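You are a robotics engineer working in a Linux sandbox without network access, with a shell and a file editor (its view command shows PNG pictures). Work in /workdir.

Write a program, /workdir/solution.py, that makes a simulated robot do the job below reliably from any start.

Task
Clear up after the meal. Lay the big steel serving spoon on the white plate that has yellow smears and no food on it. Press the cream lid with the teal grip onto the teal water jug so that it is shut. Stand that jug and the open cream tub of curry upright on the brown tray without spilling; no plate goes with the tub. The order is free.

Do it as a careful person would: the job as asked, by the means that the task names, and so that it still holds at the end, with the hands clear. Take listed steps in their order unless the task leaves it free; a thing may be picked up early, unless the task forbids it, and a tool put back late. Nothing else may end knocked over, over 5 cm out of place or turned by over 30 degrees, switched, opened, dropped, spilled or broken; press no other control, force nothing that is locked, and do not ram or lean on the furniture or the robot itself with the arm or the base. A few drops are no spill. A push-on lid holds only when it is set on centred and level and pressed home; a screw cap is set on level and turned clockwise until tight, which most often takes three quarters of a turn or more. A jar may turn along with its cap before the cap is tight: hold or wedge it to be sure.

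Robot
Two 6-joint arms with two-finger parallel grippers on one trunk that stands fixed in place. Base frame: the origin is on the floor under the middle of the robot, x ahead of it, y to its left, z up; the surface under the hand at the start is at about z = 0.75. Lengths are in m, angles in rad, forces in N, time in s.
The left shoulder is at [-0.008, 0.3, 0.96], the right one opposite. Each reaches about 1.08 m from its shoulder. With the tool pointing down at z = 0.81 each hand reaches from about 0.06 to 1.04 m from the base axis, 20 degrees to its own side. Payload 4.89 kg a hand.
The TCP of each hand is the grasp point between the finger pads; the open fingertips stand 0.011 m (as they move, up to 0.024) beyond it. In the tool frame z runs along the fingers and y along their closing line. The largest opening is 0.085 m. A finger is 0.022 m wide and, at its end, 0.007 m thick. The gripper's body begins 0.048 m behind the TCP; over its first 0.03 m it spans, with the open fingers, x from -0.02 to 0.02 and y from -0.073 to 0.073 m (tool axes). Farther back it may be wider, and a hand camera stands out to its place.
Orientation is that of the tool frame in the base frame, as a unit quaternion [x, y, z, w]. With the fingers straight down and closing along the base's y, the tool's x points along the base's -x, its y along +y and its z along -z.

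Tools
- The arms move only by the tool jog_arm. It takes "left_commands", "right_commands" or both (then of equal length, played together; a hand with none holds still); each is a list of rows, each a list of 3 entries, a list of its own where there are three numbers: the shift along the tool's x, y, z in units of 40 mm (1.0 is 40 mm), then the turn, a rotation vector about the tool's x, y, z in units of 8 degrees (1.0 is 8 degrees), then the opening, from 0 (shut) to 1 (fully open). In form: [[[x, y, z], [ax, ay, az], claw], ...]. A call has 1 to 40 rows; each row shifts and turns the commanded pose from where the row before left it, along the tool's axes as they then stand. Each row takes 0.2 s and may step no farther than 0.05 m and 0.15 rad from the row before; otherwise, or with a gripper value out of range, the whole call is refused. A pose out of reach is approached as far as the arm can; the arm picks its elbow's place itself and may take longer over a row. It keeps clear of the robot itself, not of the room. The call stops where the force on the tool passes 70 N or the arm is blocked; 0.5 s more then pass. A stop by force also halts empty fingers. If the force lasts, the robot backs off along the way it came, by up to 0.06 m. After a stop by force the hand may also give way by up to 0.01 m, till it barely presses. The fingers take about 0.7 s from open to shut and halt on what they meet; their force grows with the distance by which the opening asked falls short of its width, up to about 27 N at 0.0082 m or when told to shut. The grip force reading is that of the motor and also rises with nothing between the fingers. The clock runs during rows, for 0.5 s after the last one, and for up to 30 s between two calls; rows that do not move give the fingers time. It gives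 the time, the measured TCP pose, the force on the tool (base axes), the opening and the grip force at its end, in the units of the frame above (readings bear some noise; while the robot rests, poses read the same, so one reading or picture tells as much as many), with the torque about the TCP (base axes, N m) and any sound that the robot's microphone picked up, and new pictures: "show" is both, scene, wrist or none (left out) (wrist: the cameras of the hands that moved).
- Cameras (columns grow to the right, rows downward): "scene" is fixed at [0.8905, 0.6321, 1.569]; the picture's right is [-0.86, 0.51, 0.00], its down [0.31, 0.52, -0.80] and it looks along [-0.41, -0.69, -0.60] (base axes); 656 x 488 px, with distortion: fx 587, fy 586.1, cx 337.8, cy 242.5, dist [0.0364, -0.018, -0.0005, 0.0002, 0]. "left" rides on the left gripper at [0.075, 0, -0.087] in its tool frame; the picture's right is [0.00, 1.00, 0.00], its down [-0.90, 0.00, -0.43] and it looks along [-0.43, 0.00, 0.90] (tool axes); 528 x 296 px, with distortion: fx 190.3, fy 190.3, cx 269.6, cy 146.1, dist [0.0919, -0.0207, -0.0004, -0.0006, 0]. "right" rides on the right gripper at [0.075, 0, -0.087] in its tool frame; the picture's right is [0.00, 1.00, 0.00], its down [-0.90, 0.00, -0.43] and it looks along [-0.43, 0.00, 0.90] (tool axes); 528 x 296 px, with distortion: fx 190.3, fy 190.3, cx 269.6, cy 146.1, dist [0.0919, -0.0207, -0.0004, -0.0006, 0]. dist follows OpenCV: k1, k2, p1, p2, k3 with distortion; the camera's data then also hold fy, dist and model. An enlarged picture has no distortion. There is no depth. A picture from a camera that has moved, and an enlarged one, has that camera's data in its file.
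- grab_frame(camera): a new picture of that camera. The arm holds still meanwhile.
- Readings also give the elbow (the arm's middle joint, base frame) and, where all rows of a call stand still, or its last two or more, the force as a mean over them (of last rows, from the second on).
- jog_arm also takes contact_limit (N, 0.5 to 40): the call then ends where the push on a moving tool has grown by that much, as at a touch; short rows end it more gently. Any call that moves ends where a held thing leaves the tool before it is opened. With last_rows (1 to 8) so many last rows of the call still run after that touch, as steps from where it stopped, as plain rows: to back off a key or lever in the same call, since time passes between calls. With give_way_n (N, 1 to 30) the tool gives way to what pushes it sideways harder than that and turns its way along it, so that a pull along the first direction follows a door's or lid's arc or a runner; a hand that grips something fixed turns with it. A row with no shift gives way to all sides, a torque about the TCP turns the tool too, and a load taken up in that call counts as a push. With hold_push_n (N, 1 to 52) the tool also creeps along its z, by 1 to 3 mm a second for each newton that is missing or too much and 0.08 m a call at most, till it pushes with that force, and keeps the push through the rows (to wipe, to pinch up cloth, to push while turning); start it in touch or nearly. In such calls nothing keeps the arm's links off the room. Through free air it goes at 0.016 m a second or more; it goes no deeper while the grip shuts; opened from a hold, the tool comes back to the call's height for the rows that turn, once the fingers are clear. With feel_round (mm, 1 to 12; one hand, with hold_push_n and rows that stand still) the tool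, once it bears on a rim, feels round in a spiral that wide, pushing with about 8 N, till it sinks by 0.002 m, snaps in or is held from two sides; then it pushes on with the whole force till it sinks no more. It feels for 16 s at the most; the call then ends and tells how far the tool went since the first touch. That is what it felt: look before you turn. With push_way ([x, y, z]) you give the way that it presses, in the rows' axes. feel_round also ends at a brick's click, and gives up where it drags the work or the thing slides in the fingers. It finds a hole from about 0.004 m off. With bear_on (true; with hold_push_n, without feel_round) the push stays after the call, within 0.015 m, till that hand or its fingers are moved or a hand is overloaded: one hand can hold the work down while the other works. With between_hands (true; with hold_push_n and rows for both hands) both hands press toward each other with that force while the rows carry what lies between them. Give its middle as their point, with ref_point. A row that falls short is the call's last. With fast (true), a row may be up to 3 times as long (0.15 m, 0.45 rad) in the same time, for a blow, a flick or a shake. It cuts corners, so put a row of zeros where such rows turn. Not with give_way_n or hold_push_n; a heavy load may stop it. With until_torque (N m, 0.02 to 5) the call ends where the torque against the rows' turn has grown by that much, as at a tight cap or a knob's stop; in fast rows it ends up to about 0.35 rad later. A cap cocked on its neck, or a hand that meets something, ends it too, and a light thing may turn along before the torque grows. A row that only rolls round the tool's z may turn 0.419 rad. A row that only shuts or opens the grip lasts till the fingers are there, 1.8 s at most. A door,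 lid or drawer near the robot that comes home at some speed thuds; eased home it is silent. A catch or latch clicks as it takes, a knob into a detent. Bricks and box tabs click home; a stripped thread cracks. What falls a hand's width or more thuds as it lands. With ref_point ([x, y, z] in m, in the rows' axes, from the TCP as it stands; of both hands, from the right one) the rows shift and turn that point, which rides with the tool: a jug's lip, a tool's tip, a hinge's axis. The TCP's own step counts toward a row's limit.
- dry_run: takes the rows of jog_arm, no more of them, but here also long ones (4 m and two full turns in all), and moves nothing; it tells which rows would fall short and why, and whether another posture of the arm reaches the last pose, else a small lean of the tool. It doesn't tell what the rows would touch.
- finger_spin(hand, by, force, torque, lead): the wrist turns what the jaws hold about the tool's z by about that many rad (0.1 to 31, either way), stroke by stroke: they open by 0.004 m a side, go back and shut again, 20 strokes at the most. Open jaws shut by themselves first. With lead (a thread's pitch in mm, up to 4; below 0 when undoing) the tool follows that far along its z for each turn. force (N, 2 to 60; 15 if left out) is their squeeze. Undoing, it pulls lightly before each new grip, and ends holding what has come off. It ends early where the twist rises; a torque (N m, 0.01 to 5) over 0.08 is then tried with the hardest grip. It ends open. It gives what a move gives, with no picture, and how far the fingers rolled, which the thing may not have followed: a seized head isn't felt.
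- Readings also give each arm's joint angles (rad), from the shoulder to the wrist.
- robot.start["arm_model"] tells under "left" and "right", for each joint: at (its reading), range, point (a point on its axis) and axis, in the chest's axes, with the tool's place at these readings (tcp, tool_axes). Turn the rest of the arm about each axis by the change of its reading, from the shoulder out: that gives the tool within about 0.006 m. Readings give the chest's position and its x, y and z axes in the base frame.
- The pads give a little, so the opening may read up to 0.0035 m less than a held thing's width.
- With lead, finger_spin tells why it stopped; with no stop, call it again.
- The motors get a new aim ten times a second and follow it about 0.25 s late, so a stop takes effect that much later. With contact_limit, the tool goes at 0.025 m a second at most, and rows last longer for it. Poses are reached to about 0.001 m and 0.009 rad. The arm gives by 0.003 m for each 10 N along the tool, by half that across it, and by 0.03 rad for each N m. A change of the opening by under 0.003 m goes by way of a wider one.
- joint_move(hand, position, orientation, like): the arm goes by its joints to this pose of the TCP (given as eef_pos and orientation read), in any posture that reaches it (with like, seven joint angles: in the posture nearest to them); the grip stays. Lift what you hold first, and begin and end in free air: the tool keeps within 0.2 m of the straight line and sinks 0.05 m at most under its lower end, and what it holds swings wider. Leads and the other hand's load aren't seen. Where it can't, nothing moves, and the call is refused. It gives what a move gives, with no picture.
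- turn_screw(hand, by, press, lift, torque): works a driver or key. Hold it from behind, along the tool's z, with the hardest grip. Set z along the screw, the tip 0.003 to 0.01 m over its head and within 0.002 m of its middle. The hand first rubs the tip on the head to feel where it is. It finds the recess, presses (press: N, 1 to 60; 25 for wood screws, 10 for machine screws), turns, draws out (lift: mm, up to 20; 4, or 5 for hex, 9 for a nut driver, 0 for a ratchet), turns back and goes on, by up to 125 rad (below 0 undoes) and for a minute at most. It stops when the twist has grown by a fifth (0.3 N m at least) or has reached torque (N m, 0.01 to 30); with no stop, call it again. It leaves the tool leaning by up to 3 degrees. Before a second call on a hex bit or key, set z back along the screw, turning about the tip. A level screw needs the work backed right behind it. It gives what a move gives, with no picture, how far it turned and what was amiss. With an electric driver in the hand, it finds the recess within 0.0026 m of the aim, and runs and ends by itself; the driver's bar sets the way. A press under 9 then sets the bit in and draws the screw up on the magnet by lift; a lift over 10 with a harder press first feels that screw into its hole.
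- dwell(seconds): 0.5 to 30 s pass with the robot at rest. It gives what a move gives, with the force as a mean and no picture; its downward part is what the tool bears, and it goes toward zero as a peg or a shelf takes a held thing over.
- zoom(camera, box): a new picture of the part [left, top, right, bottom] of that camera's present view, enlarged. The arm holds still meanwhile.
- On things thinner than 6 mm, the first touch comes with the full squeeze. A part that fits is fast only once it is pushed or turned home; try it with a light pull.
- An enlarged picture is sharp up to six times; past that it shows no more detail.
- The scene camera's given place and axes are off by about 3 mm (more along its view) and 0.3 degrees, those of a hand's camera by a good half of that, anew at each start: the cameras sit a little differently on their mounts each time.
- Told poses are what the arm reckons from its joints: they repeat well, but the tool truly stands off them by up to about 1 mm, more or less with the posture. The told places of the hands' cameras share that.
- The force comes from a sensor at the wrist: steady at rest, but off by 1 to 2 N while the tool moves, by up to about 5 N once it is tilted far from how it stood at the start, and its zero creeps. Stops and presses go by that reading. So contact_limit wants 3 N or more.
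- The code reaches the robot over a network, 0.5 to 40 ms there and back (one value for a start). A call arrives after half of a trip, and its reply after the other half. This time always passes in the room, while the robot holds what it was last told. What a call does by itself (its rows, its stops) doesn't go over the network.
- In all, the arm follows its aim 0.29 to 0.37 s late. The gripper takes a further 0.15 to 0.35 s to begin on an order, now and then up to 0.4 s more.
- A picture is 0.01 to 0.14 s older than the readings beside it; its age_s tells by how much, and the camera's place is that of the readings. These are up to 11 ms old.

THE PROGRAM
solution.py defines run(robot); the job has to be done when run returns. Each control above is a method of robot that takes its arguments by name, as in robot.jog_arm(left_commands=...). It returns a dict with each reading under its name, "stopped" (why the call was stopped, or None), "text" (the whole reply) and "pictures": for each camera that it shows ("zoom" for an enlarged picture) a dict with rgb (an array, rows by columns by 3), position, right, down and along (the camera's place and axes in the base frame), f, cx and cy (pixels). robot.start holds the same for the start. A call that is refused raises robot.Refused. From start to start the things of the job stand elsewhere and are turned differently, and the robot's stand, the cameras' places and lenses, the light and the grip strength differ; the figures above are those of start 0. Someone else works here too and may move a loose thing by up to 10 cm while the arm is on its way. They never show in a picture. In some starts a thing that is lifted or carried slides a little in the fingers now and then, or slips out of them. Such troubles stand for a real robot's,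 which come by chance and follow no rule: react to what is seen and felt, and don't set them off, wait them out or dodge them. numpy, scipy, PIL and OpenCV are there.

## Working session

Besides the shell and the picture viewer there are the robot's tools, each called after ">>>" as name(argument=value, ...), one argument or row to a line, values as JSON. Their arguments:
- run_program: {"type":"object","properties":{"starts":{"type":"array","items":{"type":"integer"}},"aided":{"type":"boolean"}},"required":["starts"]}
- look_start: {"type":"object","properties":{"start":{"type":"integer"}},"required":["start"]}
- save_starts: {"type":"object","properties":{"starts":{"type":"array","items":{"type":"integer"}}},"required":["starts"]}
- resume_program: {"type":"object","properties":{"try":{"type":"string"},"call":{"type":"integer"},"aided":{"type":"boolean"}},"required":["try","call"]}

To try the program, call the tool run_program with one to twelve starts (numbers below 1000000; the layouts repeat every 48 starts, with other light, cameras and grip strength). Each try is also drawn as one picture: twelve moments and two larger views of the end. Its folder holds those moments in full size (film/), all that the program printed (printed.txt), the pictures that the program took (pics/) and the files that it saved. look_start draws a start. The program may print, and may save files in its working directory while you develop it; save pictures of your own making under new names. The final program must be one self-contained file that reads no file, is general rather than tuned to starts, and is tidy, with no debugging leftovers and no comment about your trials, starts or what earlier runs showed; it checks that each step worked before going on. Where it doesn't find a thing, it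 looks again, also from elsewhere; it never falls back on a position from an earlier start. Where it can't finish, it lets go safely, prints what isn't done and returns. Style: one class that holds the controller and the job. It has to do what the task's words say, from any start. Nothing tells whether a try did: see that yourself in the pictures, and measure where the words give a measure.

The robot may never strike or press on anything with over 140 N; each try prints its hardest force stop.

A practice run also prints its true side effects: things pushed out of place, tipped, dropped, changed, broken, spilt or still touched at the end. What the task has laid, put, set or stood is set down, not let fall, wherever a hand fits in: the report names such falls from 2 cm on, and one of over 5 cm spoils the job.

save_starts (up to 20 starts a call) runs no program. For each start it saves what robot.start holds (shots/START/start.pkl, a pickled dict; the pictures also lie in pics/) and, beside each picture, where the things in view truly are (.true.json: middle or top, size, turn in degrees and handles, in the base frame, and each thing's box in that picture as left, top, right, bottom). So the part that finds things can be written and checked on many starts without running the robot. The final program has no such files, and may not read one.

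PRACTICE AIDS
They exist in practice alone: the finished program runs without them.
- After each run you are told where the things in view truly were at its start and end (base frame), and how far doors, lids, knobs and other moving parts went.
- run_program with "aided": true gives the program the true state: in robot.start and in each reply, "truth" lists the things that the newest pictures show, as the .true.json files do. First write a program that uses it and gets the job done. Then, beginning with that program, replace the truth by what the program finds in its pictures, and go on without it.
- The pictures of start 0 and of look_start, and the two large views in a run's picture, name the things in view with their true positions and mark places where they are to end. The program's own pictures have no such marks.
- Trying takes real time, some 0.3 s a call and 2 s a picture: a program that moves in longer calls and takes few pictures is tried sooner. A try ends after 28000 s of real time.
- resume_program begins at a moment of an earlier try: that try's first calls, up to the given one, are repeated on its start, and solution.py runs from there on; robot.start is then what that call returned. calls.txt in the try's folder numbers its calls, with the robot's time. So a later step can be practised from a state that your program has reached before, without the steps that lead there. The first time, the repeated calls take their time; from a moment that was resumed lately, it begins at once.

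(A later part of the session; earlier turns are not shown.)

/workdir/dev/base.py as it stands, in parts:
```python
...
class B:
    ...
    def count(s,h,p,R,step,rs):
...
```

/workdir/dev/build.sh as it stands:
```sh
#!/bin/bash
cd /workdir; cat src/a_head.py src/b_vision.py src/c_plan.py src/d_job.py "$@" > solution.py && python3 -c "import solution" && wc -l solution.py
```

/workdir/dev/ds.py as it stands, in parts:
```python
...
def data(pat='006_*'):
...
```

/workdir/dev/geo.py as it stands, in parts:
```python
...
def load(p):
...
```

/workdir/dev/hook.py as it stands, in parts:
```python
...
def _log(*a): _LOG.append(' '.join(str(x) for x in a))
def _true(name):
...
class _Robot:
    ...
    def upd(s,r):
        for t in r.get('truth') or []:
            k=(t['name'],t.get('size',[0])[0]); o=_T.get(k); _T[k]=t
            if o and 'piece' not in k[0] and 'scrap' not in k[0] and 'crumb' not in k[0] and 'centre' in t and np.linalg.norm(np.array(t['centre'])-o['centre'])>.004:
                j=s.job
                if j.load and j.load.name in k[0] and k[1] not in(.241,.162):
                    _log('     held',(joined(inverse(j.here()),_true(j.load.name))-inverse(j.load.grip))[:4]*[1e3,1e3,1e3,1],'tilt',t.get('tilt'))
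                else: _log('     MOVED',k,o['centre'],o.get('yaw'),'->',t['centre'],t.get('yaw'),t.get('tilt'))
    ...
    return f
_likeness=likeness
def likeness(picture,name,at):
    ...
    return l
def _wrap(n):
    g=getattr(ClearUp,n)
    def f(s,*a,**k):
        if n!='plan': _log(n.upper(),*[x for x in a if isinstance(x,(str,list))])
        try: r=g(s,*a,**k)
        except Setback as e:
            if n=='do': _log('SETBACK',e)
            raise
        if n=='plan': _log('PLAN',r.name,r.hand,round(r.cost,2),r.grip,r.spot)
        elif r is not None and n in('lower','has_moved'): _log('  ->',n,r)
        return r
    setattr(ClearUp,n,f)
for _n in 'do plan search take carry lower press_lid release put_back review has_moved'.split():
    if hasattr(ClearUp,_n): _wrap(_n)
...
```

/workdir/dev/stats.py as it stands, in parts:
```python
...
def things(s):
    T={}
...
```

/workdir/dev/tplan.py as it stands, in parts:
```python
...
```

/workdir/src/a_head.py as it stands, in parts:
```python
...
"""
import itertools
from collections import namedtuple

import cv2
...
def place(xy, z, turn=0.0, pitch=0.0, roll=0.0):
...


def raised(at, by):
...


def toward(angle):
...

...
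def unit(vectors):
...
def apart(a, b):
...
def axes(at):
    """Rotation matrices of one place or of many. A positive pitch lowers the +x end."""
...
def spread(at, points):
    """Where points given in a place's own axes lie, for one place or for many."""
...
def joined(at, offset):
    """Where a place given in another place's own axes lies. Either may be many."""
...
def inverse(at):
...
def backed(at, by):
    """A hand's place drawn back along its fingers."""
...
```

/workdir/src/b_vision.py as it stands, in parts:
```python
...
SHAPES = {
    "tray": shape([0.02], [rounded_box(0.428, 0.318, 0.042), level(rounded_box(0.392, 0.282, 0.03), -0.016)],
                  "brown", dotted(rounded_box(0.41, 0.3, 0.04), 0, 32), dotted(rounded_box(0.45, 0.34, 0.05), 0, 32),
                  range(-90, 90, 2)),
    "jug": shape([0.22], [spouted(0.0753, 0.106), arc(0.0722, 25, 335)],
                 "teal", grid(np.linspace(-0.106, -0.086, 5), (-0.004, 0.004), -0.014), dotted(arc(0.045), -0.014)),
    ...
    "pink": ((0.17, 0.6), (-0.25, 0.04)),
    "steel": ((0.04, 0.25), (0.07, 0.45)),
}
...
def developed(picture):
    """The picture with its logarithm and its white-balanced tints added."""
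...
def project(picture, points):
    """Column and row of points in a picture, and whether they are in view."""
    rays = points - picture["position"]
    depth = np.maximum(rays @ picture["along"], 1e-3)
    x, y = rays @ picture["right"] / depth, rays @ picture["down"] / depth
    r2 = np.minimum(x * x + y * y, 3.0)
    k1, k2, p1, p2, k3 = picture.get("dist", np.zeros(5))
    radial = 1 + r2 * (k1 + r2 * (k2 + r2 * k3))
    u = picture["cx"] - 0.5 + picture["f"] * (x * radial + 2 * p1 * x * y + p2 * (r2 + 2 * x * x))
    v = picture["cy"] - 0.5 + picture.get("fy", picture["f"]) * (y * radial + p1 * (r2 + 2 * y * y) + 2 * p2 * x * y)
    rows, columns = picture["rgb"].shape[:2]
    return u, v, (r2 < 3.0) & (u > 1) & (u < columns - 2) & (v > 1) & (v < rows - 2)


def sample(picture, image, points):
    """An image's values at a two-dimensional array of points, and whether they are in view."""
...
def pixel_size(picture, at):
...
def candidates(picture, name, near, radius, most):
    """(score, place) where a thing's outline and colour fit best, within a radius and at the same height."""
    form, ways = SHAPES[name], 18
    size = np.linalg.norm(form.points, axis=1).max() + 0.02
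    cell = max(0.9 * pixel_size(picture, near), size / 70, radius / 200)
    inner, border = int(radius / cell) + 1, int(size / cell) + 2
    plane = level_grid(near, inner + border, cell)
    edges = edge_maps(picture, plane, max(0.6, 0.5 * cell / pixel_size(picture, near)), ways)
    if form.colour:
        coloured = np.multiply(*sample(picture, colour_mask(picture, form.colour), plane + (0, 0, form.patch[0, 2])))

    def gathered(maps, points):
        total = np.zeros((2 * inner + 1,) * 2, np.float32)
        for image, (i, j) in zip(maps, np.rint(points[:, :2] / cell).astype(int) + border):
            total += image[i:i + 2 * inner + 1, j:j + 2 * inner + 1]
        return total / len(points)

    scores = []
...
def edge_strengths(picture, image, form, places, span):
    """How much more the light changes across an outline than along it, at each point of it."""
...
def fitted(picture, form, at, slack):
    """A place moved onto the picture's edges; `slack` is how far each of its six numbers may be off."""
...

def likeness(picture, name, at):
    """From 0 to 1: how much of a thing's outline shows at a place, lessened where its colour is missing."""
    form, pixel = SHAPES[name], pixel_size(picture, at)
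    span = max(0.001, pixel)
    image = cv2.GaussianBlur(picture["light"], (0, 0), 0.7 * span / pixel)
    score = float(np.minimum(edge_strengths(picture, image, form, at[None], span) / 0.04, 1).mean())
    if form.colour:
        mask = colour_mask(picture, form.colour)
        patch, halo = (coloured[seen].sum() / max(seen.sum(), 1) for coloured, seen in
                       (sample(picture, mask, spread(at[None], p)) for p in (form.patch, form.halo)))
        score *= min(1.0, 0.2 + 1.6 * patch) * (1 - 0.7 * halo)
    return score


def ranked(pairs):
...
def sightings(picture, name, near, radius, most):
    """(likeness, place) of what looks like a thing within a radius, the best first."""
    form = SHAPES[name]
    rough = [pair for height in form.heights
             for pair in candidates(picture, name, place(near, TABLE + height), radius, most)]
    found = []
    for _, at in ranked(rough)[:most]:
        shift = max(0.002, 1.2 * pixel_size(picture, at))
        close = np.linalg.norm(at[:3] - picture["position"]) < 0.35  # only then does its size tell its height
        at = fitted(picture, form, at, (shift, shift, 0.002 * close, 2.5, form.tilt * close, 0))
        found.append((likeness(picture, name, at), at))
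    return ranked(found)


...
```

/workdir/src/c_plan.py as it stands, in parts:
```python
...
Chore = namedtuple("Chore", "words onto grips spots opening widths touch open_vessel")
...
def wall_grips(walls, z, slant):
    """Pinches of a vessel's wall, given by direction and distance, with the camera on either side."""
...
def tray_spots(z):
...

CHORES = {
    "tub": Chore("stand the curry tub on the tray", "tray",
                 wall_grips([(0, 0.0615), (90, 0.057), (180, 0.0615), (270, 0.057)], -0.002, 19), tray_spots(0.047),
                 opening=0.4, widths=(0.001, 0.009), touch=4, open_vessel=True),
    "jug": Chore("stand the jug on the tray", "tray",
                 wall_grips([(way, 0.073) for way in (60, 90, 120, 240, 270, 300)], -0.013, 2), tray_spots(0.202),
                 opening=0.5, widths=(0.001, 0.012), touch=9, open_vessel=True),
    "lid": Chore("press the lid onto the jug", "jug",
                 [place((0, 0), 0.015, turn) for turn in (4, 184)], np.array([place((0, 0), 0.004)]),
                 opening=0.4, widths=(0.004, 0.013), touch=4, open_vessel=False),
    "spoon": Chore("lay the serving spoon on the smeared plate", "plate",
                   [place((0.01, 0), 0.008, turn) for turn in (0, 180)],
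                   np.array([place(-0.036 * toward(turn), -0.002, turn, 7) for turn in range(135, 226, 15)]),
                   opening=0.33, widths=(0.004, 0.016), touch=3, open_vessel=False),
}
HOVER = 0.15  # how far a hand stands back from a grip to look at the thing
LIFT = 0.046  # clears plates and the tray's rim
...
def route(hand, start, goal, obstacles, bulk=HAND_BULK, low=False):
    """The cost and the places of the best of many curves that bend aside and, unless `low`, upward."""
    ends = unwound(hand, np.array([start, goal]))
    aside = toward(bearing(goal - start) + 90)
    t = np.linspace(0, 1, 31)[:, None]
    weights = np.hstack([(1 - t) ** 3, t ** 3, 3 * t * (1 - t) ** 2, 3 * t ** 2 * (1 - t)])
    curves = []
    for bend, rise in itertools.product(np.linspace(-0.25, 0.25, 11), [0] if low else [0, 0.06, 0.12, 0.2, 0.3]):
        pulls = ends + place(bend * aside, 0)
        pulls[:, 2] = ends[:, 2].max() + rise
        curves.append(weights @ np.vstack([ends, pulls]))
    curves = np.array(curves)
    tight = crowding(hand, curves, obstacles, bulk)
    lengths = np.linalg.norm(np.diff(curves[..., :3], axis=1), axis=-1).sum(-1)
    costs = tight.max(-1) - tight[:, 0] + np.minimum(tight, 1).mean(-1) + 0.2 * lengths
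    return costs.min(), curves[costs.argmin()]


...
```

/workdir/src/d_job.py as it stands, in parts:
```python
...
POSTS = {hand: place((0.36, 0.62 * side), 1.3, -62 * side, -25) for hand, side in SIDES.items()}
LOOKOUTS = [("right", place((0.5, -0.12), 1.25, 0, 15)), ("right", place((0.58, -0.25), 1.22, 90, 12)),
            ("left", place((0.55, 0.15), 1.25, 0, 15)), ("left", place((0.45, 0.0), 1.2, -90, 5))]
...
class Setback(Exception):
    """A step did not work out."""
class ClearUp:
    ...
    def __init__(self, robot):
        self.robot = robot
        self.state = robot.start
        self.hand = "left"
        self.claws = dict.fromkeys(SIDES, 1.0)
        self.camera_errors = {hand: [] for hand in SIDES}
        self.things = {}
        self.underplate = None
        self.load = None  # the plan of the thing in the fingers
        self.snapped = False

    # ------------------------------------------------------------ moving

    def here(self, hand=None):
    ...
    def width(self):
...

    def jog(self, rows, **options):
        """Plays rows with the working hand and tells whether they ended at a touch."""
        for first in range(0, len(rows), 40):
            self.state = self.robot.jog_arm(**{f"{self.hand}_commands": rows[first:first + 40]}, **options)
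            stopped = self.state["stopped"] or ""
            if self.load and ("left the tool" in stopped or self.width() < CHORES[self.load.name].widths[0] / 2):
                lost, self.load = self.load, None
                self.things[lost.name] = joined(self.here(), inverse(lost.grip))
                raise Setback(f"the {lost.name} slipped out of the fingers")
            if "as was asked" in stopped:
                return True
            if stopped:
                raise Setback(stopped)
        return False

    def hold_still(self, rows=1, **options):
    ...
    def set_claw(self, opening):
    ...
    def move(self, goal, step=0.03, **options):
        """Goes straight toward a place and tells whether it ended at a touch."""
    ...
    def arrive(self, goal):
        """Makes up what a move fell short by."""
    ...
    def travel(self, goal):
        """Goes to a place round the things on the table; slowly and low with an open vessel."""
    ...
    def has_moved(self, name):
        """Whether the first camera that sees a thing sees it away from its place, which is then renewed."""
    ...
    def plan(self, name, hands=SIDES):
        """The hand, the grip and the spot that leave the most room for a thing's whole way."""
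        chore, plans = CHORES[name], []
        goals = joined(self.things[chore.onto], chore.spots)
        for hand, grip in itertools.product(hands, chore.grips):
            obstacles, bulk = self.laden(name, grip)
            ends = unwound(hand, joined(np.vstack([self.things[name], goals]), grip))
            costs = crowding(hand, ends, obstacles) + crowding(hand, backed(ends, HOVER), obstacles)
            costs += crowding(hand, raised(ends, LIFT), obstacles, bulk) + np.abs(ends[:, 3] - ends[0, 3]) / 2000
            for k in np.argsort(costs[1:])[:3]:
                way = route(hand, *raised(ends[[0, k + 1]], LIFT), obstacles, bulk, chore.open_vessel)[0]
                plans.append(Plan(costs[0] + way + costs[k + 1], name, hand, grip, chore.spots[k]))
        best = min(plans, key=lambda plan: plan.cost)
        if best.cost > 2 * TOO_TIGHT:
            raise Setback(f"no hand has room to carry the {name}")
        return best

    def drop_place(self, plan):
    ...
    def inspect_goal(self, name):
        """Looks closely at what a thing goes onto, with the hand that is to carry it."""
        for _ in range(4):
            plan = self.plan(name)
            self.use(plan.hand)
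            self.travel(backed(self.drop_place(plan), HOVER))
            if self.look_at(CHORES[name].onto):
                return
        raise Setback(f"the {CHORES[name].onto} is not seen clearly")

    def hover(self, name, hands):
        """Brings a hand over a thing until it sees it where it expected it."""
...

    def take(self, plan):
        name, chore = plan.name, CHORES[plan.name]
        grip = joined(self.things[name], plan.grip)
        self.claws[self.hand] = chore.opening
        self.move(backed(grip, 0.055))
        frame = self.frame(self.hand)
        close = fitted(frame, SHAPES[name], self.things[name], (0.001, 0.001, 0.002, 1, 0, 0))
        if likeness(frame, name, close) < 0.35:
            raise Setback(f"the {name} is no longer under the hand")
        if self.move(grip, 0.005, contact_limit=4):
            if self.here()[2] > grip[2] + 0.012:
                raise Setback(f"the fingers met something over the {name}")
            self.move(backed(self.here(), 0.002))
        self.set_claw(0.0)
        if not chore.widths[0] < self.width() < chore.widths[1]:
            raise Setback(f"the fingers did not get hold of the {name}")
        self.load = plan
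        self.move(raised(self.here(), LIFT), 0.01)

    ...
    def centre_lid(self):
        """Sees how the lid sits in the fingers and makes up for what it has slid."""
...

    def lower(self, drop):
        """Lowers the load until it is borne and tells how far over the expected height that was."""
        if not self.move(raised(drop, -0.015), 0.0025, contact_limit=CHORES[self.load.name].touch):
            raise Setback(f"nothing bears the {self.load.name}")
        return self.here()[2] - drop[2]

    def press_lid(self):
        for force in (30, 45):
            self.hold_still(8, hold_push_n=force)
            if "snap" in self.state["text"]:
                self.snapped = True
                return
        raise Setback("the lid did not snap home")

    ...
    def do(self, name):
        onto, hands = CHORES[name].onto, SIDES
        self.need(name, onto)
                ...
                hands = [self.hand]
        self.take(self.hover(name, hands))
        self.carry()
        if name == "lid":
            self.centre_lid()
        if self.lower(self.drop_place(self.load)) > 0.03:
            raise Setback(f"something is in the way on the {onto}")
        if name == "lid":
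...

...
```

View /workdir/view/a.png

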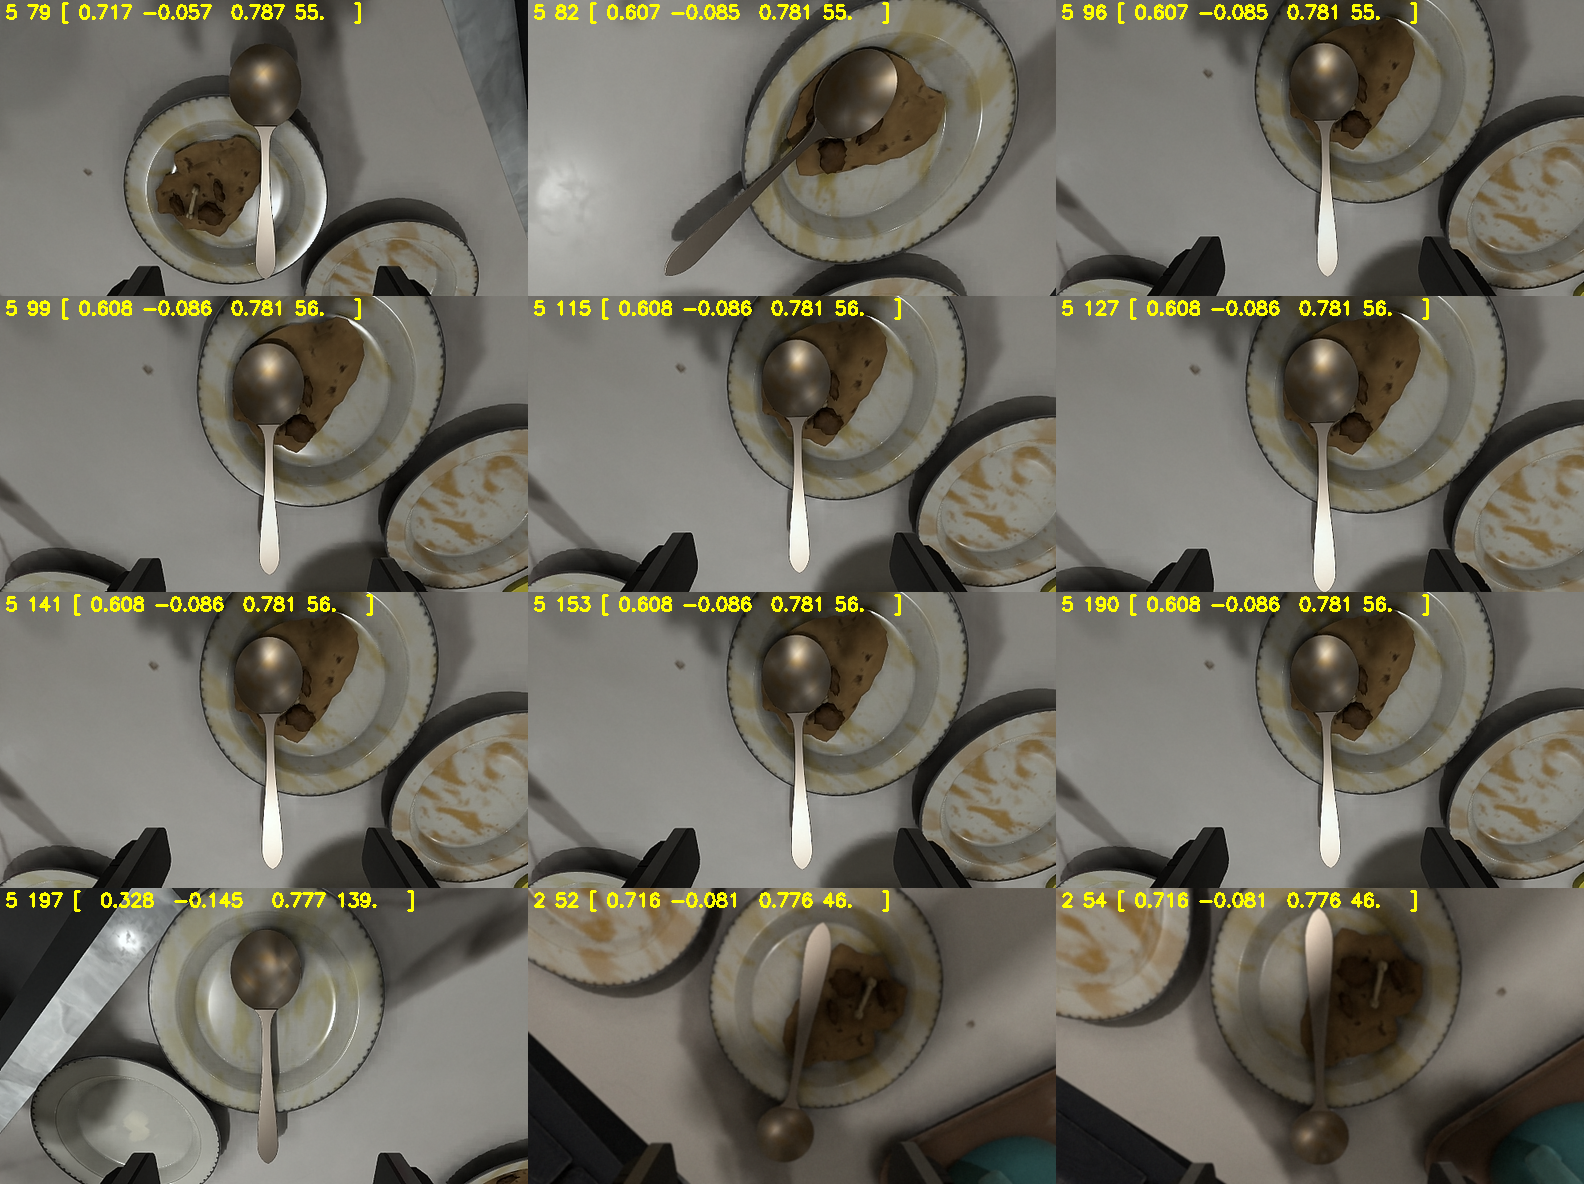

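```bash
cd /workdir && grep -h MOVED runs/008_*/log.txt runs/007_*/log.txt | grep -v "tumbler\|crumb" | cut -c1-120 | sort | uniq -c | grep -v "food tub\|0\.3[0-9]*, -0" ; cat > dev/t5.py <<'E'
import sys,pickle,glob; sys.path.insert(0,'dev')
exec(open('src/a_head.py').read()+open('src/b_vision.py').read())
out=[]
for f in sorted(glob.glob('runs/00[78]_*/data.pkl')):
    for i,(n,p,near,rad,most,t) in enumerate(pickle.load(open(f,'rb'))):
        if rad==.03 and t is not None and (n=='spoon' or i%3==0):
            s=sightings(developed(p),n,near,rad,2)
            if s: out.append((n,p,s[0][1],apart(s[0][1],t),f,i))
pickle.dump(out,open('/tmp/z.pkl','wb')); print(len(out))
E
time python3 dev/t5.py
cat > dev/t6.py <<'E'
import sys,pickle,glob,collections; sys.path.insert(0,'dev')
exec(open('src/a_head.py').read()+open('src/b_vision.py').read())
from scipy.ndimage import uniform_filter1d, grey_opening
np.set_printoptions(precision=2,suppress=True,linewidth=200)
Z=pickle.load(open('/tmp/z.pkl','rb'))
R=collections.defaultdict(list)
for n,p,at,err,f,i in Z:
    if .015<err<.04: continue
    picture=developed(p); form=SHAPES[n]; pixel=pixel_size(picture,at); span=max(.001,pixel)
    image = cv2.GaussianBlur(picture["light"], (0, 0), 0.7 * span / pixel)
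    places=at[None]; points = spread(places, form.points); rays = unit(points - picture["position"])
    across = unit(np.cross(rays, form.tangents @ np.swapaxes(axes(places), -1, -2))); along=np.cross(rays,across)
    def diff(way,o=0):
        (a,seen),(b,_)=(sample(picture,image,points+(s+o*span)*way) for s in(span,-span)); return (a-b)*seen[...,None]
    m=lambda d:np.sqrt((d**2).mean(-1)); sc=lambda e,k=.04:np.clip(e/k,0,1).mean()
    A,L=diff(across),diff(along); side=np.minimum(m(diff(across,3)),m(diff(across,-3)))
    v=[likeness(picture,n,at),sc(m(A)-2*m(L)),sc(m(A)-4*m(L)),sc(m(A)-2*m(L)-1.5*side),sc(grey_opening(m(A)-2*m(L),(1,5))),sc(grey_opening(m(A)-3*m(L)-side,(1,5)),.025)]
    if n=='spoon' and err<.015:
        R['tint',True].append(np.r_[np.median(sample(picture,picture['tint'],spread(places,form.patch))[0][0],0),np.percentile(sample(picture,picture['tint'],spread(places,form.halo))[0][0],80,axis=0)])
    R[n,err<.015].append(v)
for k in sorted(R):
    v=np.array(R[k]); print(k,len(v),*( [np.percentile(v,q,axis=0) for q in((0,15,50) if k[1] else (100,))]))
print(np.max(R['tint',True],0))
E
python3 dev/t6.py
```

```text
      1      MOVED ('bread plate', 0.185) [0.675, -0.055, 0.764] -80.0 -> [0.674, -0.055, 0.768] -79.0 4
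      1      MOVED ('bread plate', 0.185) [0.725, -0.105, 0.764] -80.0 -> [0.748, -0.101, 0.764] -98.0 0
      1      MOVED ('chicken bone', 0.033) [0.645, -0.039, 0.766] -143.0 -> [0.646, -0.052, 0.765] -176.0 5
      1      MOVED ('chicken bone', 0.033) [0.695, -0.089, 0.766] -142.0 -> [0.722, -0.077, 0.766] -160.0 7
      1      MOVED ('jug lid', 0.182) [0.473, -0.006, 0.773] -89.0 -> [0.471, -0.007, 0.764] -89.0 0
      1      MOVED ('serving spoon', 0.208) [0.717, -0.107, 0.78] -125.0 -> [0.716, -0.081, 0.769] -134.0 9
      1      MOVED ('serving spoon', 0.208) [0.719, -0.079, 0.769] -134.0 -> [0.712, -0.072, 0.769] -126.0 9
      1      MOVED ('serving spoon', 0.208) [0.767, -0.107, 0.78] -125.0 -> [0.789, -0.113, 0.779] -144.0 3
      1      MOVED ('water jug', 0.229) [0.46, -0.314, 0.859] 28.0 -> [0.46, -0.318, 0.859] 28.0 0
     17 HAS_MOVED jug
     15 HAS_MOVED lid
     30 HAS_MOVED plate
     15 HAS_MOVED spoon
     45 HAS_MOVED tray
     15 HAS_MOVED tub
321
('jug', False) 11 [0.35 0.35 0.27 0.28 0.25 0.23]
('jug', True) 21 [0.72 0.72 0.69 0.65 0.65 0.57] [0.85 0.85 0.8  0.72 0.79 0.64] [0.91 0.91 0.85 0.8  0.85 0.75]
('lid', False) 2 [0.33 0.42 0.29 0.2  0.37 0.15]
('lid', True) 20 [0.62 0.62 0.48 0.53 0.53 0.43] [0.81 0.81 0.7  0.75 0.75 0.63] [0.93 0.93 0.84 0.85 0.9  0.83]
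('other jug', True) 9 [0.86 0.86 0.79 0.84 0.81 0.77] [0.91 0.91 0.84 0.89 0.89 0.84] [0.98 0.98 0.89 0.97 0.96 0.87]
('plate', False) 4 [0.34 0.34 0.22 0.27 0.23 0.12]
('plate', True) 21 [0.48 0.48 0.35 0.37 0.38 0.21] [0.54 0.54 0.42 0.44 0.42 0.28] [0.88 0.88 0.67 0.75 0.79 0.41]
('spoon', False) 85 [0.56 0.62 0.5  0.48 0.56 0.42]
('spoon', True) 84 [0.46 0.69 0.53 0.45 0.59 0.32] [0.61 0.76 0.58 0.61 0.64 0.45] [0.72 0.8  0.64 0.71 0.72 0.55]
('tint', True) 84 [0.09 0.12 0.01 0.02] [0.09 0.13 0.03 0.04] [0.11 0.16 0.04 0.14]
('tray', False) 19 [0.45 0.49 0.43 0.38 0.41 0.33]
('tray', True) 25 [0.46 0.46 0.39 0.31 0.38 0.23] [0.51 0.55 0.46 0.36 0.46 0.28] [0.67 0.67 0.56 0.47 0.54 0.34]
('tub', True) 13 [0.66 0.66 0.62 0.56 0.64 0.56] [0.7  0.7  0.64 0.59 0.65 0.58] [0.95 0.95 0.88 0.85 0.93 0.82]
[0.13 0.23 0.26 0.51]
real	1m41.319s
user	1m39.404s
sys	0m1.665s
```

```bash
cd /workdir && python3 - <<'E'
def sub(s,a,b):
    assert s.count(a)==1,(a,s.count(a)); return s.replace(a,b)
s=open('src/b_vision.py').read()
s=sub(s,'"steel": ((0.04, 0.25), (0.07, 0.45))','"steel": ((0.05, 0.19), (0.08, 0.31))')
a=s.index('def likeness('); b=s.index('    if form.colour:\n        mask')
s=s[:a]+'''def outline_shown(picture, form, at):
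    """The share of an outline that shows at a place."""
    pixel = pixel_size(picture, at)
    span = max(0.001, pixel)
    image = cv2.GaussianBlur(picture["light"], (0, 0), 0.7 * span / pixel)
    return float(np.minimum(edge_strengths(picture, image, form, at[None], span) / 0.04, 1).mean())


def likeness(picture, form, at):
    """The share of an outline that shows at a place, lessened where the colours do not suit."""
    score = outline_shown(picture, form, at)
'''+s[b:]
s=sub(s,"likeness(picture, name, at), at))","likeness(picture, form, at), at))")
open('src/b_vision.py','w').write(s)

s=open('src/c_plan.py').read()
a=s.index('CHORES = {'); b=s.index('HOVER =')
s=s[:a]+'''CHORES = {
    "jug": Chore("stand the jug on the tray", "tray",
                 wall_grips([(way, 0.0725) for way in (90, 270, 60, 120, 240, 300)], -0.024, 2), tray_spots(0.202),
                 opening=0.5, widths=(0.001, 0.012), touch=9, open_vessel=True),
    "lid": Chore("press the lid onto the jug", "jug",
                 [place((0, 0), 0.014, turn) for turn in (4, 184)], np.array([place((0, 0), 0.004)]),
                 opening=0.4, widths=(0.004, 0.013), touch=4, open_vessel=False),
    "spoon": Chore("lay the serving spoon on the smeared plate", "plate",
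                   [place((x, 0), 0.003, turn) for x in (0.005, -0.025, 0.03, -0.05) for turn in (0, 180)],
                   np.array([place(-0.034 * toward(turn), 0.002, turn, 9) for turn in range(135, 226, 15)]),
                   opening=0.33, widths=(0.004, 0.022), touch=3, open_vessel=False),
    "tub": Chore("stand the curry tub on the tray", "tray",
                 wall_grips([(0, 0.0625), (180, 0.0625), (90, 0.058), (270, 0.058)], -0.002, 19), tray_spots(0.047),
                 opening=0.35, widths=(0.001, 0.009), touch=4, open_vessel=True),
}
'''+s[b:]
s=sub(s,"[0] if low else","[0.03] if low else")
s=sub(s,"bend aside and, unless `low`, upward","bend aside and upward; only a little if `low`")
open('src/c_plan.py','w').write(s)

s=open('src/d_job.py').read()
s=sub(s,'place((0.5, -0.12), 1.25, 0, 15)','place((0.55, -0.09), 1.21, 0, 24)')
s=sub(s,'''        self.snapped = False

    # ---''','''        self.misses = []  # grips at which the fingers got no hold
        self.snapped = False

    # ---''')
s=sub(s,'''            stopped = self.state["stopped"] or ""
''','''            stopped = self.state["stopped"] or ""
            self.listen()
''')
s=sub(s,'''    def jog(self, rows''','''    def listen(self):
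        """The lid snaps as it goes home and pops as it comes off."""
        for sound in re.findall(r"\\b(snap|pop)\\b", " ".join(re.findall("heard.*", self.state["text"]))):
            self.snapped = sound == "snap"

    def jog(self, rows''')
s=sub(s,'''        for hand, grip in itertools.product(hands, chore.grips):
''','''        for hand, (rank, grip) in itertools.product(hands, enumerate(chore.grips)):
''')
s=sub(s,'''            for k in np.argsort(costs[1:])''','''            costs[0] += 0.01 * rank + self.misses.count((name, *grip[:2]))
            for k in np.argsort(costs[1:])''')
a=s.index('    def take(self'); b=s.index('    def lower(self')
s=s[:a]+'''    def grasp(self, plan):
        name, chore = plan.name, CHORES[plan.name]
        grip = joined(self.things[name], plan.grip)
        self.claws[self.hand] = chore.opening
        self.move(backed(grip, 0.065))
        frame = self.frame(self.hand)
        close = fitted(frame, SHAPES[name], self.things[name], (0.001, 0.001, 0.002, 1, 0, 0))
        if outline_shown(frame, SHAPES[name], close) < 0.4:
            raise Setback(f"the {name} is no longer under the hand")
        if self.move(grip, 0.005, contact_limit=3.5):
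            self.move(backed(self.here(), 0.002))
        if self.here()[2] < grip[2] + 0.016:
            self.set_claw(0.0)
        if not chore.widths[0] < self.width() < chore.widths[1]:
            self.misses.append((name, *plan.grip[:2]))
            raise Setback(f"the fingers did not get hold of the {name}")
        self.load = plan

    def seen_grip(self):
        """The grip as the hand's camera shows it now, or None if the load does not hang as it was taken."""
        hand, frame, form = self.here(), self.frame(self.hand), SHAPES[self.load.name]
        expected = joined(hand, inverse(self.load.grip))
        fits = [fitted(frame, form, raised(expected, -sunk), (0.003, 0.003, 0.003, 0, 0, 0))
                for sunk in (0, 0.008, 0.016)]
        score, at = ranked((outline_shown(frame, form, at), at) for at in fits)[0]
        return joined(inverse(at), hand) if score > 0.3 else None

    def lift(self):
        self.move(raised(self.here(), LIFT), 0.01)
        grip = self.seen_grip()
        if grip is None or np.linalg.norm((grip - self.load.grip)[:3]) > 0.012:
            raise Setback(f"the {self.load.name} has slid in the fingers")

    def carry(self):
        """Brings the load over its spot, making up for a goal that has been moved and a load that has slid."""
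        onto = CHORES[self.load.name].onto
        self.travel(raised(self.drop_place(self.load), LIFT))
        if onto != "jug" and self.has_moved(onto):  # the lid hides the jug, so its seat is felt
            self.travel(raised(self.drop_place(self.load), LIFT))
        grip = self.seen_grip()
        drop = self.drop_place(self.load if grip is None else self.load._replace(grip=grip))
        self.arrive(raised(drop, 0.032))
        return drop

'''+s[b:]
s=sub(s,'''        for force in (30, 45):
            self.hold_still(8, hold_push_n=force)
            if "snap" in self.state["text"]:
                self.snapped = True
                return
''','''        for force in (30, 45):
            self.hold_still(8, hold_push_n=force)
            if self.snapped:
                return
''')
s=sub(s,'''        self.take(self.hover(name, hands))
        self.carry()
        if name == "lid":
            self.centre_lid()
        if self.lower(self.drop_place(self.load)) > 0.03:
''','''        self.grasp(self.hover(name, hands))
        self.lift()
        if self.lower(self.carry()) > 0.03:
''')
s=sub(s,"for _ in range(4):\n                    if self.is_done","for _ in range(5):\n                    if self.is_done")
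open('src/d_job.py','w').write(s)
s=open('src/a_head.py').read()
s=sub(s,"import itertools\n","import itertools\nimport re\n")
open('src/a_head.py','w').write(s)

s=open('dev/hook.py').read()
s=sub(s,"and 'crumb' not in k[0]","and 'crumb' not in k[0] and 'tumbler' not in k[0]")
a=s.index('_likeness=likeness'); b=s.index('def _wrap')
s=s[:a]+'''_shown=outline_shown; _H=[]
def outline_shown(picture,form,at):
    import sys
    l=_shown(picture,form,at); who=sys._getframe(1).f_code.co_name
    if who!='likeness':
        name=[n for n in SHAPES if SHAPES[n] is form][0]; t=_true(name); _H.append((l,at))
        if who=='grasp' or len(_H)==3:
            b,a=max(_H,key=lambda p:p[0]); _H.clear()
            _log('    close',name,round(b,2),'' if t is None else (a-t)[:3]*1e3,who.strip('<>')); _DATA.append((name,{k:v for k,v in picture.items() if k not in('light','tint')},a,0,who,t))
    return l
'''+s[b:]
s=s.replace("search take carry","search grasp lift carry")
open('dev/hook.py','w').write(s)
E
sed -i 's/likeness(picture,n,at)/likeness(picture,form,at)/' dev/t6.py; python3 dev/t6.py | grep spoon; dev/build.sh dev/hook.py;  python3 dev/tplan.py | head -12 | cut -c1-200
```

```text
('spoon', False) 85 [0.56 0.62 0.5  0.48 0.56 0.42]
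('spoon', True) 84 [0.66 0.69 0.53 0.45 0.59 0.32] [0.73 0.76 0.58 0.61 0.64 0.45] [0.77 0.8  0.64 0.71 0.72 0.55]
934 solution.py
0 [0.514 0.174] jug r c=0.41 g=90/0 s=0.10,0.04,210 | lid r c=2.22 g=0/4 s=0.00,0.00,0 | spoon r c=0.28 g=0/180 s=0.02,-0.02,135 | tub r c=0.35 g=0/90 s=-0.10,0.04,120 1.4
1 [0.558 0.251] jug l c=0.42 g=90/0 s=-0.10,0.00,210 | lid l c=2.54 g=0/4 s=0.00,0.00,0 | spoon r c=0.39 g=0/180 s=0.02,-0.02,135 | tub l c=1.25 g=180/90 s=0.10,-0.04,105 1.4
2 [0.519 0.223] jug r c=0.41 g=90/0 s=0.10,0.04,210 | lid r c=2.22 g=0/4 s=0.00,0.00,0 | spoon l c=0.24 g=0/180 s=0.02,-0.02,135 | tub r c=0.34 g=0/90 s=-0.10,0.04,120 1.3
3 [0.568 0.219] jug l c=0.42 g=90/0 s=0.10,0.00,30 | lid l c=2.24 g=0/4 s=0.00,0.00,0 | spoon r c=0.30 g=0/180 s=0.02,-0.02,135 | tub l c=0.73 g=180/90 s=-0.10,0.04,300 1.4
4 [0.472 0.201] jug r c=0.42 g=90/0 s=-0.10,-0.04,45 | lid r c=2.20 g=0/4 s=0.00,0.00,0 | spoon r c=0.28 g=0/180 s=0.02,-0.02,135 | tub r c=0.22 g=0/90 s=0.10,-0.04,315 1.3
5 [0.498 0.342] jug l c=0.42 g=90/0 s=-0.10,0.04,210 | lid l c=2.51 g=0/4 s=0.00,0.00,0 | spoon l c=0.22 g=0/180 s=0.02,-0.02,135 | tub l c=0.80 g=180/90 s=0.10,-0.04,90 1.4
6 [0.602 0.172] jug r c=0.42 g=90/0 s=0.10,0.04,210 | lid r c=2.27 g=0/4 s=0.00,0.00,0 | spoon r c=0.28 g=0/180 s=0.02,-0.02,135 | tub r c=0.36 g=0/90 s=-0.10,0.04,105 1.3
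7 [0.49 0.31] jug l c=0.42 g=90/0 s=-0.10,0.04,195 | lid l c=3.20 g=0/4 s=0.00,0.00,0 | spoon l c=0.36 g=0/180 s=0.02,-0.02,135 | tub l c=1.31 g=180/90 s=0.10,-0.04,75 1.3
8 [0.552 0.254] jug l c=0.42 g=90/0 s=-0.10,0.00,210 | lid l c=2.24 g=0/4 s=0.00,0.00,0 | spoon l c=0.30 g=0/180 s=0.02,-0.02,135 | tub l c=0.72 g=180/90 s=0.10,-0.04,105 1.3
9 [0.518 0.27 ] jug l c=0.42 g=90/0 s=-0.10,0.04,195 | lid l c=2.36 g=0/4 s=0.00,0.00,0 | spoon l c=0.29 g=0/180 s=0.02,-0.02,135 | tub l c=0.71 g=180/90 s=0.10,-0.04,75 1.3
10 [0.558 0.261] jug l c=0.42 g=90/0 s=0.10,-0.04,210 | lid l c=2.25 g=0/4 s=0.00,0.00,0 | spoon r c=0.39 g=0/180 s=0.02,-0.02,135 | tub r c=0.55 g=0/90 s=-0.10,0.04,105 1.3
11 [0.516 0.29 ] jug l c=0.42 g=90/0 s=0.10,-0.04,15 | lid l c=2.24 g=0/4 s=0.00,0.00,0 | spoon l c=0.28 g=0/180 s=0.02,-0.02,135 | tub l c=0.83 g=180/270 s=-0.10,0.04,45 1.3
```

>>> run_program(
  starts=[2,5,13,7,10,17,18,19],
  aided=true,
)

```text
start 2: the program ran to its end; ended at 185 s after 132 calls; force stops 0; side effects: none; picture: runs/009_start2/film.png
truly, at the start (base frame, m): serving spoon middle [0.717, -0.107, 0.78], turned -125.0 degrees; curry plate middle [0.296, -0.167, 0.764], turned -50.0 degrees; water jug middle [0.46, -0.264, 0.859], turned 28.0 degrees; canteen tray middle [0.519, 0.223, 0.761], turned 178.0 degrees; food tub middle [0.749, -0.295, 0.788], turned -52.0 degrees; jug lid middle [0.551, -0.42, 0.997], turned 2.0 degrees; water jug middle [0.529, -0.421, 0.869], turned 2.0 degrees; yoghurt plate middle [0.296, -0.355, 0.764], turned -15.0 degrees; potato piece middle [0.726, -0.297, 0.777], turned -128.0 degrees; chicken scrap middle [0.651, -0.109, 0.767], turned -70.0 degrees; jug lid middle [0.47, -0.056, 0.764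], turned -90.0 degrees; chicken scrap middle [0.63, -0.082, 0.765], turned -117.0 degrees; chicken bone middle [0.645, -0.089, 0.766], turned -142.0 degrees
truly, at the end (base frame, m): serving spoon middle [0.325, -0.195, 0.77], turned -47.0 degrees; curry plate middle [0.295, -0.166, 0.764], turned -50.0 degrees; water jug middle [0.408, 0.187, 0.863], turned 29.0 degrees; canteen tray middle [0.519, 0.223, 0.761], turned 178.0 degrees; food tub middle [0.616, 0.182, 0.787], turned -63.0 degrees; jug lid middle [0.551, -0.42, 0.997], turned 2.0 degrees
All done.
t 185.0

start 5: the program ran to its end; ended at 200 s after 148 calls; force stops 0; side effects: none; picture: runs/009_start5/film.png
truly, at the start (base frame, m): serving spoon middle [0.717, -0.057, 0.78], turned -125.0 degrees; curry plate middle [0.296, -0.117, 0.764], turned -50.0 degrees; water jug middle [0.46, -0.214, 0.859], turned 28.0 degrees; canteen tray middle [0.498, 0.342, 0.761], turned -179.0 degrees; food tub middle [0.749, -0.245, 0.788], turned -52.0 degrees; jug lid middle [0.551, -0.37, 0.997], turned 2.0 degrees; water jug middle [0.529, -0.371, 0.869], turned 2.0 degrees; potato piece middle [0.726, -0.247, 0.777], turned -128.0 degrees; yoghurt plate middle [0.296, -0.305, 0.764], turned -15.0 degrees; chicken scrap middle [0.651, -0.059, 0.767], turned -70.0 degrees; jug lid middle [0.47, -0.006, 0.764], turned -90.0 degrees; chicken piece middle [0.756, -0.266, 0.776], turned -28.0 degrees; chicken piece middle [0.758, -0.228, 0.777], turned -50.0 degrees; chicken scrap middle [0.63, -0.032, 0.765], turned -117.0 degrees; chicken bone middle [0.645, -0.039, 0.766], turned -142.0 degrees; underplate middle [0.752, -0.241, 0.764], turned -70.0 degrees
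truly, at the end (base frame, m): serving spoon middle [0.325, -0.144, 0.77], turned -46.0 degrees; curry plate middle [0.296, -0.117, 0.764], turned -50.0 degrees; water jug middle [0.594, 0.299, 0.863], turned 32.0 degrees; canteen tray middle [0.498, 0.342, 0.761], turned -179.0 degrees; food tub middle [0.398, 0.372, 0.787], turned -89.0 degrees; jug lid middle [0.551, -0.37, 0.997], turned 2.0 degrees
Setback: the spoon has slid in the fingers.
All done.
t 199.6

start 13: the program ran to its end; ended at 297 s after 188 calls; force stops 0; side effects: spilled 8 ml or g; something was spilt; picture: runs/009_start13/film.png
truly, at the start (base frame, m): serving spoon middle [0.767, -0.107, 0.78], turned -125.0 degrees; curry plate middle [0.346, -0.167, 0.764], turned -50.0 degrees; water jug middle [0.51, -0.264, 0.859], turned 28.0 degrees; canteen tray middle [0.632, 0.223, 0.761], turned 179.0 degrees; food tub middle [0.799, -0.295, 0.788], turned -52.0 degrees; jug lid middle [0.601, -0.42, 0.997], turned 2.0 degrees; water jug middle [0.579, -0.421, 0.869], turned 2.0 degrees
truly, at the end (base frame, m): serving spoon middle [0.374, -0.196, 0.77], turned -48.0 degrees; curry plate middle [0.345, -0.166, 0.764], turned -50.0 degrees; water jug middle [0.724, 0.217, 0.863], turned 31.0 degrees; canteen tray middle [0.632, 0.223, 0.761], turned 179.0 degrees; food tub middle [0.533, 0.262, 0.787], turned -45.0 degrees; jug lid middle [0.601, -0.42, 0.997], turned 2.0 degrees
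Setback: the lid has slid in the fingers.
Setback: the lid has slid in the fingers.
Setback: the tub slipped out of the fingers.
All done.
t 297.3

start 7: the program ran to its end; ended at 183 s after 126 calls; force stops 0; side effects: none; picture: runs/009_start7/film.png
truly, at the start (base frame, m): serving spoon middle [0.767, -0.057, 0.78], turned -125.0 degrees; curry plate middle [0.346, -0.117, 0.764], turned -50.0 degrees; water jug middle [0.51, -0.214, 0.859], turned 28.0 degrees; canteen tray middle [0.49, 0.31, 0.761], turned -168.0 degrees; food tub middle [0.799, -0.245, 0.788], turned -52.0 degrees; jug lid middle [0.601, -0.37, 0.997], turned 2.0 degrees; water jug middle [0.579, -0.371, 0.869], turned 2.0 degrees; potato piece middle [0.776, -0.247, 0.777], turned -128.0 degrees; jug lid middle [0.52, -0.006, 0.764], turned -90.0 degrees; toothpick holder middle [0.329, 0.039, 0.764], turned -46.0 degrees
truly, at the end (base frame, m): serving spoon middle [0.372, -0.147, 0.77], turned -50.0 degrees; curry plate middle [0.346, -0.116, 0.764], turned -50.0 degrees; water jug middle [0.588, 0.286, 0.863], turned 28.0 degrees; canteen tray middle [0.49, 0.31, 0.761], turned -168.0 degrees; food tub middle [0.386, 0.318, 0.787], turned -93.0 degrees
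All done.
t 182.8

start 10: the program ran to its end; ended at 521 s after 335 calls; force stops 0; side effects: none; picture: runs/009_start10/film.png
truly, at the start (base frame, m): serving spoon middle [0.767, -0.107, 0.78], turned -125.0 degrees; curry plate middle [0.346, -0.167, 0.764], turned -50.0 degrees; water jug middle [0.51, -0.264, 0.859], turned 28.0 degrees; canteen tray middle [0.558, 0.261, 0.761], turned -175.0 degrees; food tub middle [0.799, -0.295, 0.788], turned -52.0 degrees; jug lid middle [0.601, -0.42, 0.997], turned 2.0 degrees; water jug middle [0.579, -0.421, 0.869], turned 2.0 degrees; jug lid middle [0.52, -0.056, 0.764], turned -90.0 degrees; potato piece middle [0.777, -0.297, 0.777], turned -128.0 degrees; chicken piece middle [0.806, -0.316, 0.776], turned -28.0 degrees; chicken scrap middle [0.68, -0.082, 0.765], turned -117.0 degrees; chicken bone middle [0.695, -0.089, 0.766], turned -142.0 degrees; chicken piece middle [0.808, -0.278, 0.777], turned -50.0 degrees; underplate middle [0.802, -0.291, 0.764], turned -70.0 degrees; chicken scrap middle [0.722, -0.095, 0.765], turned -105.0 degrees; chicken scrap middle [0.701, -0.109, 0.767], turned -70.0 degrees
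truly, at the end (base frame, m): serving spoon middle [0.378, -0.195, 0.77], turned -46.0 degrees; curry plate middle [0.346, -0.167, 0.764], turned -49.0 degrees; water jug middle [0.448, 0.282, 0.863], turned 36.0 degrees; canteen tray middle [0.558, 0.261, 0.761], turned -175.0 degrees; food tub middle [0.662, 0.235, 0.787], turned -70.0 degrees; jug lid middle [0.601, -0.42, 0.997], turned 2.0 degrees
Setback: the spoon has slid in the fingers.
Setback: the fingers did not get hold of the spoon.
Setback: the fingers did not get hold of the spoon.
Setback: the spoon is not seen clearly.
Setback: the spoon is not seen clearly.
Setback: the spoon did not stay on the plate.
Setback: the fingers did not get hold of the spoon.
Setback: the spoon has slid in the fingers.
Setback: the spoon has slid in the fingers.
All done.
t 521.1

start 17: the program ran to its end; ended at 267 s after 183 calls; force stops 0; side effects: white jug was pushed out of place; picture: runs/009_start17/film.png
truly, at the start (base frame, m): serving spoon middle [0.717, -0.157, 0.78], turned -125.0 degrees; curry plate middle [0.296, -0.217, 0.764], turned -50.0 degrees; water jug middle [0.46, -0.314, 0.859], turned 28.0 degrees; canteen tray middle [0.558, 0.217, 0.761], turned -176.0 degrees; food tub middle [0.749, -0.345, 0.788], turned -52.0 degrees; jug lid middle [0.551, -0.47, 0.997], turned 2.0 degrees; water jug middle [0.529, -0.471, 0.869], turned 2.0 degrees; jug lid middle [0.47, -0.106, 0.764], turned -90.0 degrees; toothpick holder middle [0.279, -0.061, 0.764], turned -46.0 degrees; chicken scrap middle [0.63, -0.132, 0.765], turned -117.0 degrees
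truly, at the end (base frame, m): serving spoon middle [0.327, -0.243, 0.77], turned -45.0 degrees; curry plate middle [0.295, -0.216, 0.764], turned -50.0 degrees; water jug middle [0.456, 0.174, 0.863], turned 36.0 degrees; canteen tray middle [0.558, 0.217, 0.761], turned -176.0 degrees; food tub middle [0.662, 0.191, 0.787], turned -71.0 degrees; jug lid middle [0.613, -0.515, 0.997], turned -53.0 degrees
Setback: the jug has slid in the fingers.
Setback: the jug has slid in the fingers.
Setback: the jug has slid in the fingers.
All done.
t 266.6

start 18: the program ran to its end; ended at 179 s after 130 calls; force stops 0; side effects: none; picture: runs/009_start18/film.png
truly, at the start (base frame, m): serving spoon middle [0.717, -0.157, 0.78], turned -125.0 degrees; curry plate middle [0.296, -0.217, 0.764], turned -50.0 degrees; water jug middle [0.46, -0.314, 0.859], turned 28.0 degrees; canteen tray middle [0.593, 0.216, 0.761], turned -178.0 degrees; food tub middle [0.749, -0.345, 0.788], turned -52.0 degrees; jug lid middle [0.551, -0.47, 0.997], turned 2.0 degrees; water jug middle [0.529, -0.471, 0.869], turned 2.0 degrees; potato piece middle [0.726, -0.347, 0.777], turned -128.0 degrees
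truly, at the end (base frame, m): serving spoon middle [0.324, -0.245, 0.77], turned -48.0 degrees; curry plate middle [0.295, -0.216, 0.764], turned -50.0 degrees; water jug middle [0.482, 0.173, 0.863], turned 48.0 degrees; canteen tray middle [0.593, 0.216, 0.761], turned -178.0 degrees; food tub middle [0.693, 0.185, 0.787], turned -73.0 degrees; jug lid middle [0.551, -0.47, 0.997], turned 2.0 degrees
All done.
t 178.8

start 19: the program ran to its end; ended at 259 s after 178 calls; force stops 0; side effects: none; picture: runs/009_start19/film.png
truly, at the start (base frame, m): serving spoon middle [0.717, -0.107, 0.78], turned -125.0 degrees; curry plate middle [0.296, -0.167, 0.764], turned -50.0 degrees; water jug middle [0.46, -0.264, 0.859], turned 28.0 degrees; canteen tray middle [0.533, 0.261, 0.761], turned -13.0 degrees; food tub middle [0.749, -0.295, 0.788], turned -52.0 degrees; jug lid middle [0.551, -0.42, 0.997], turned 2.0 degrees; water jug middle [0.529, -0.421, 0.869], turned 2.0 degrees; jug lid middle [0.47, -0.056, 0.764], turned -90.0 degrees; chicken scrap middle [0.63, -0.082, 0.765], turned -117.0 degrees; chicken bone middle [0.645, -0.089, 0.766], turned -142.0 degrees; chicken scrap middle [0.651, -0.109, 0.767], turned -70.0 degrees; chicken scrap middle [0.672, -0.095, 0.765], turned -105.0 degrees; flatbread piece middle [0.665, -0.092, 0.758]; bread plate middle [0.675, -0.105, 0.764], turned -80.0 degrees; toothpick holder middle [0.279, -0.011, 0.764], turned -46.0 degrees
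truly, at the end (base frame, m): serving spoon middle [0.329, -0.192, 0.77], turned -43.0 degrees; curry plate middle [0.296, -0.166, 0.764], turned -49.0 degrees; water jug middle [0.624, 0.238, 0.863], turned 33.0 degrees; canteen tray middle [0.533, 0.261, 0.761], turned -13.0 degrees; food tub middle [0.439, 0.301, 0.787], turned -73.0 degrees; jug lid middle [0.551, -0.42, 0.997], turned 2.0 degrees
Setback: the spoon has slid in the fingers.
Setback: the fingers did not get hold of the spoon.
Setback: the fingers did not get hold of the spoon.
All done.
t 259.5
```

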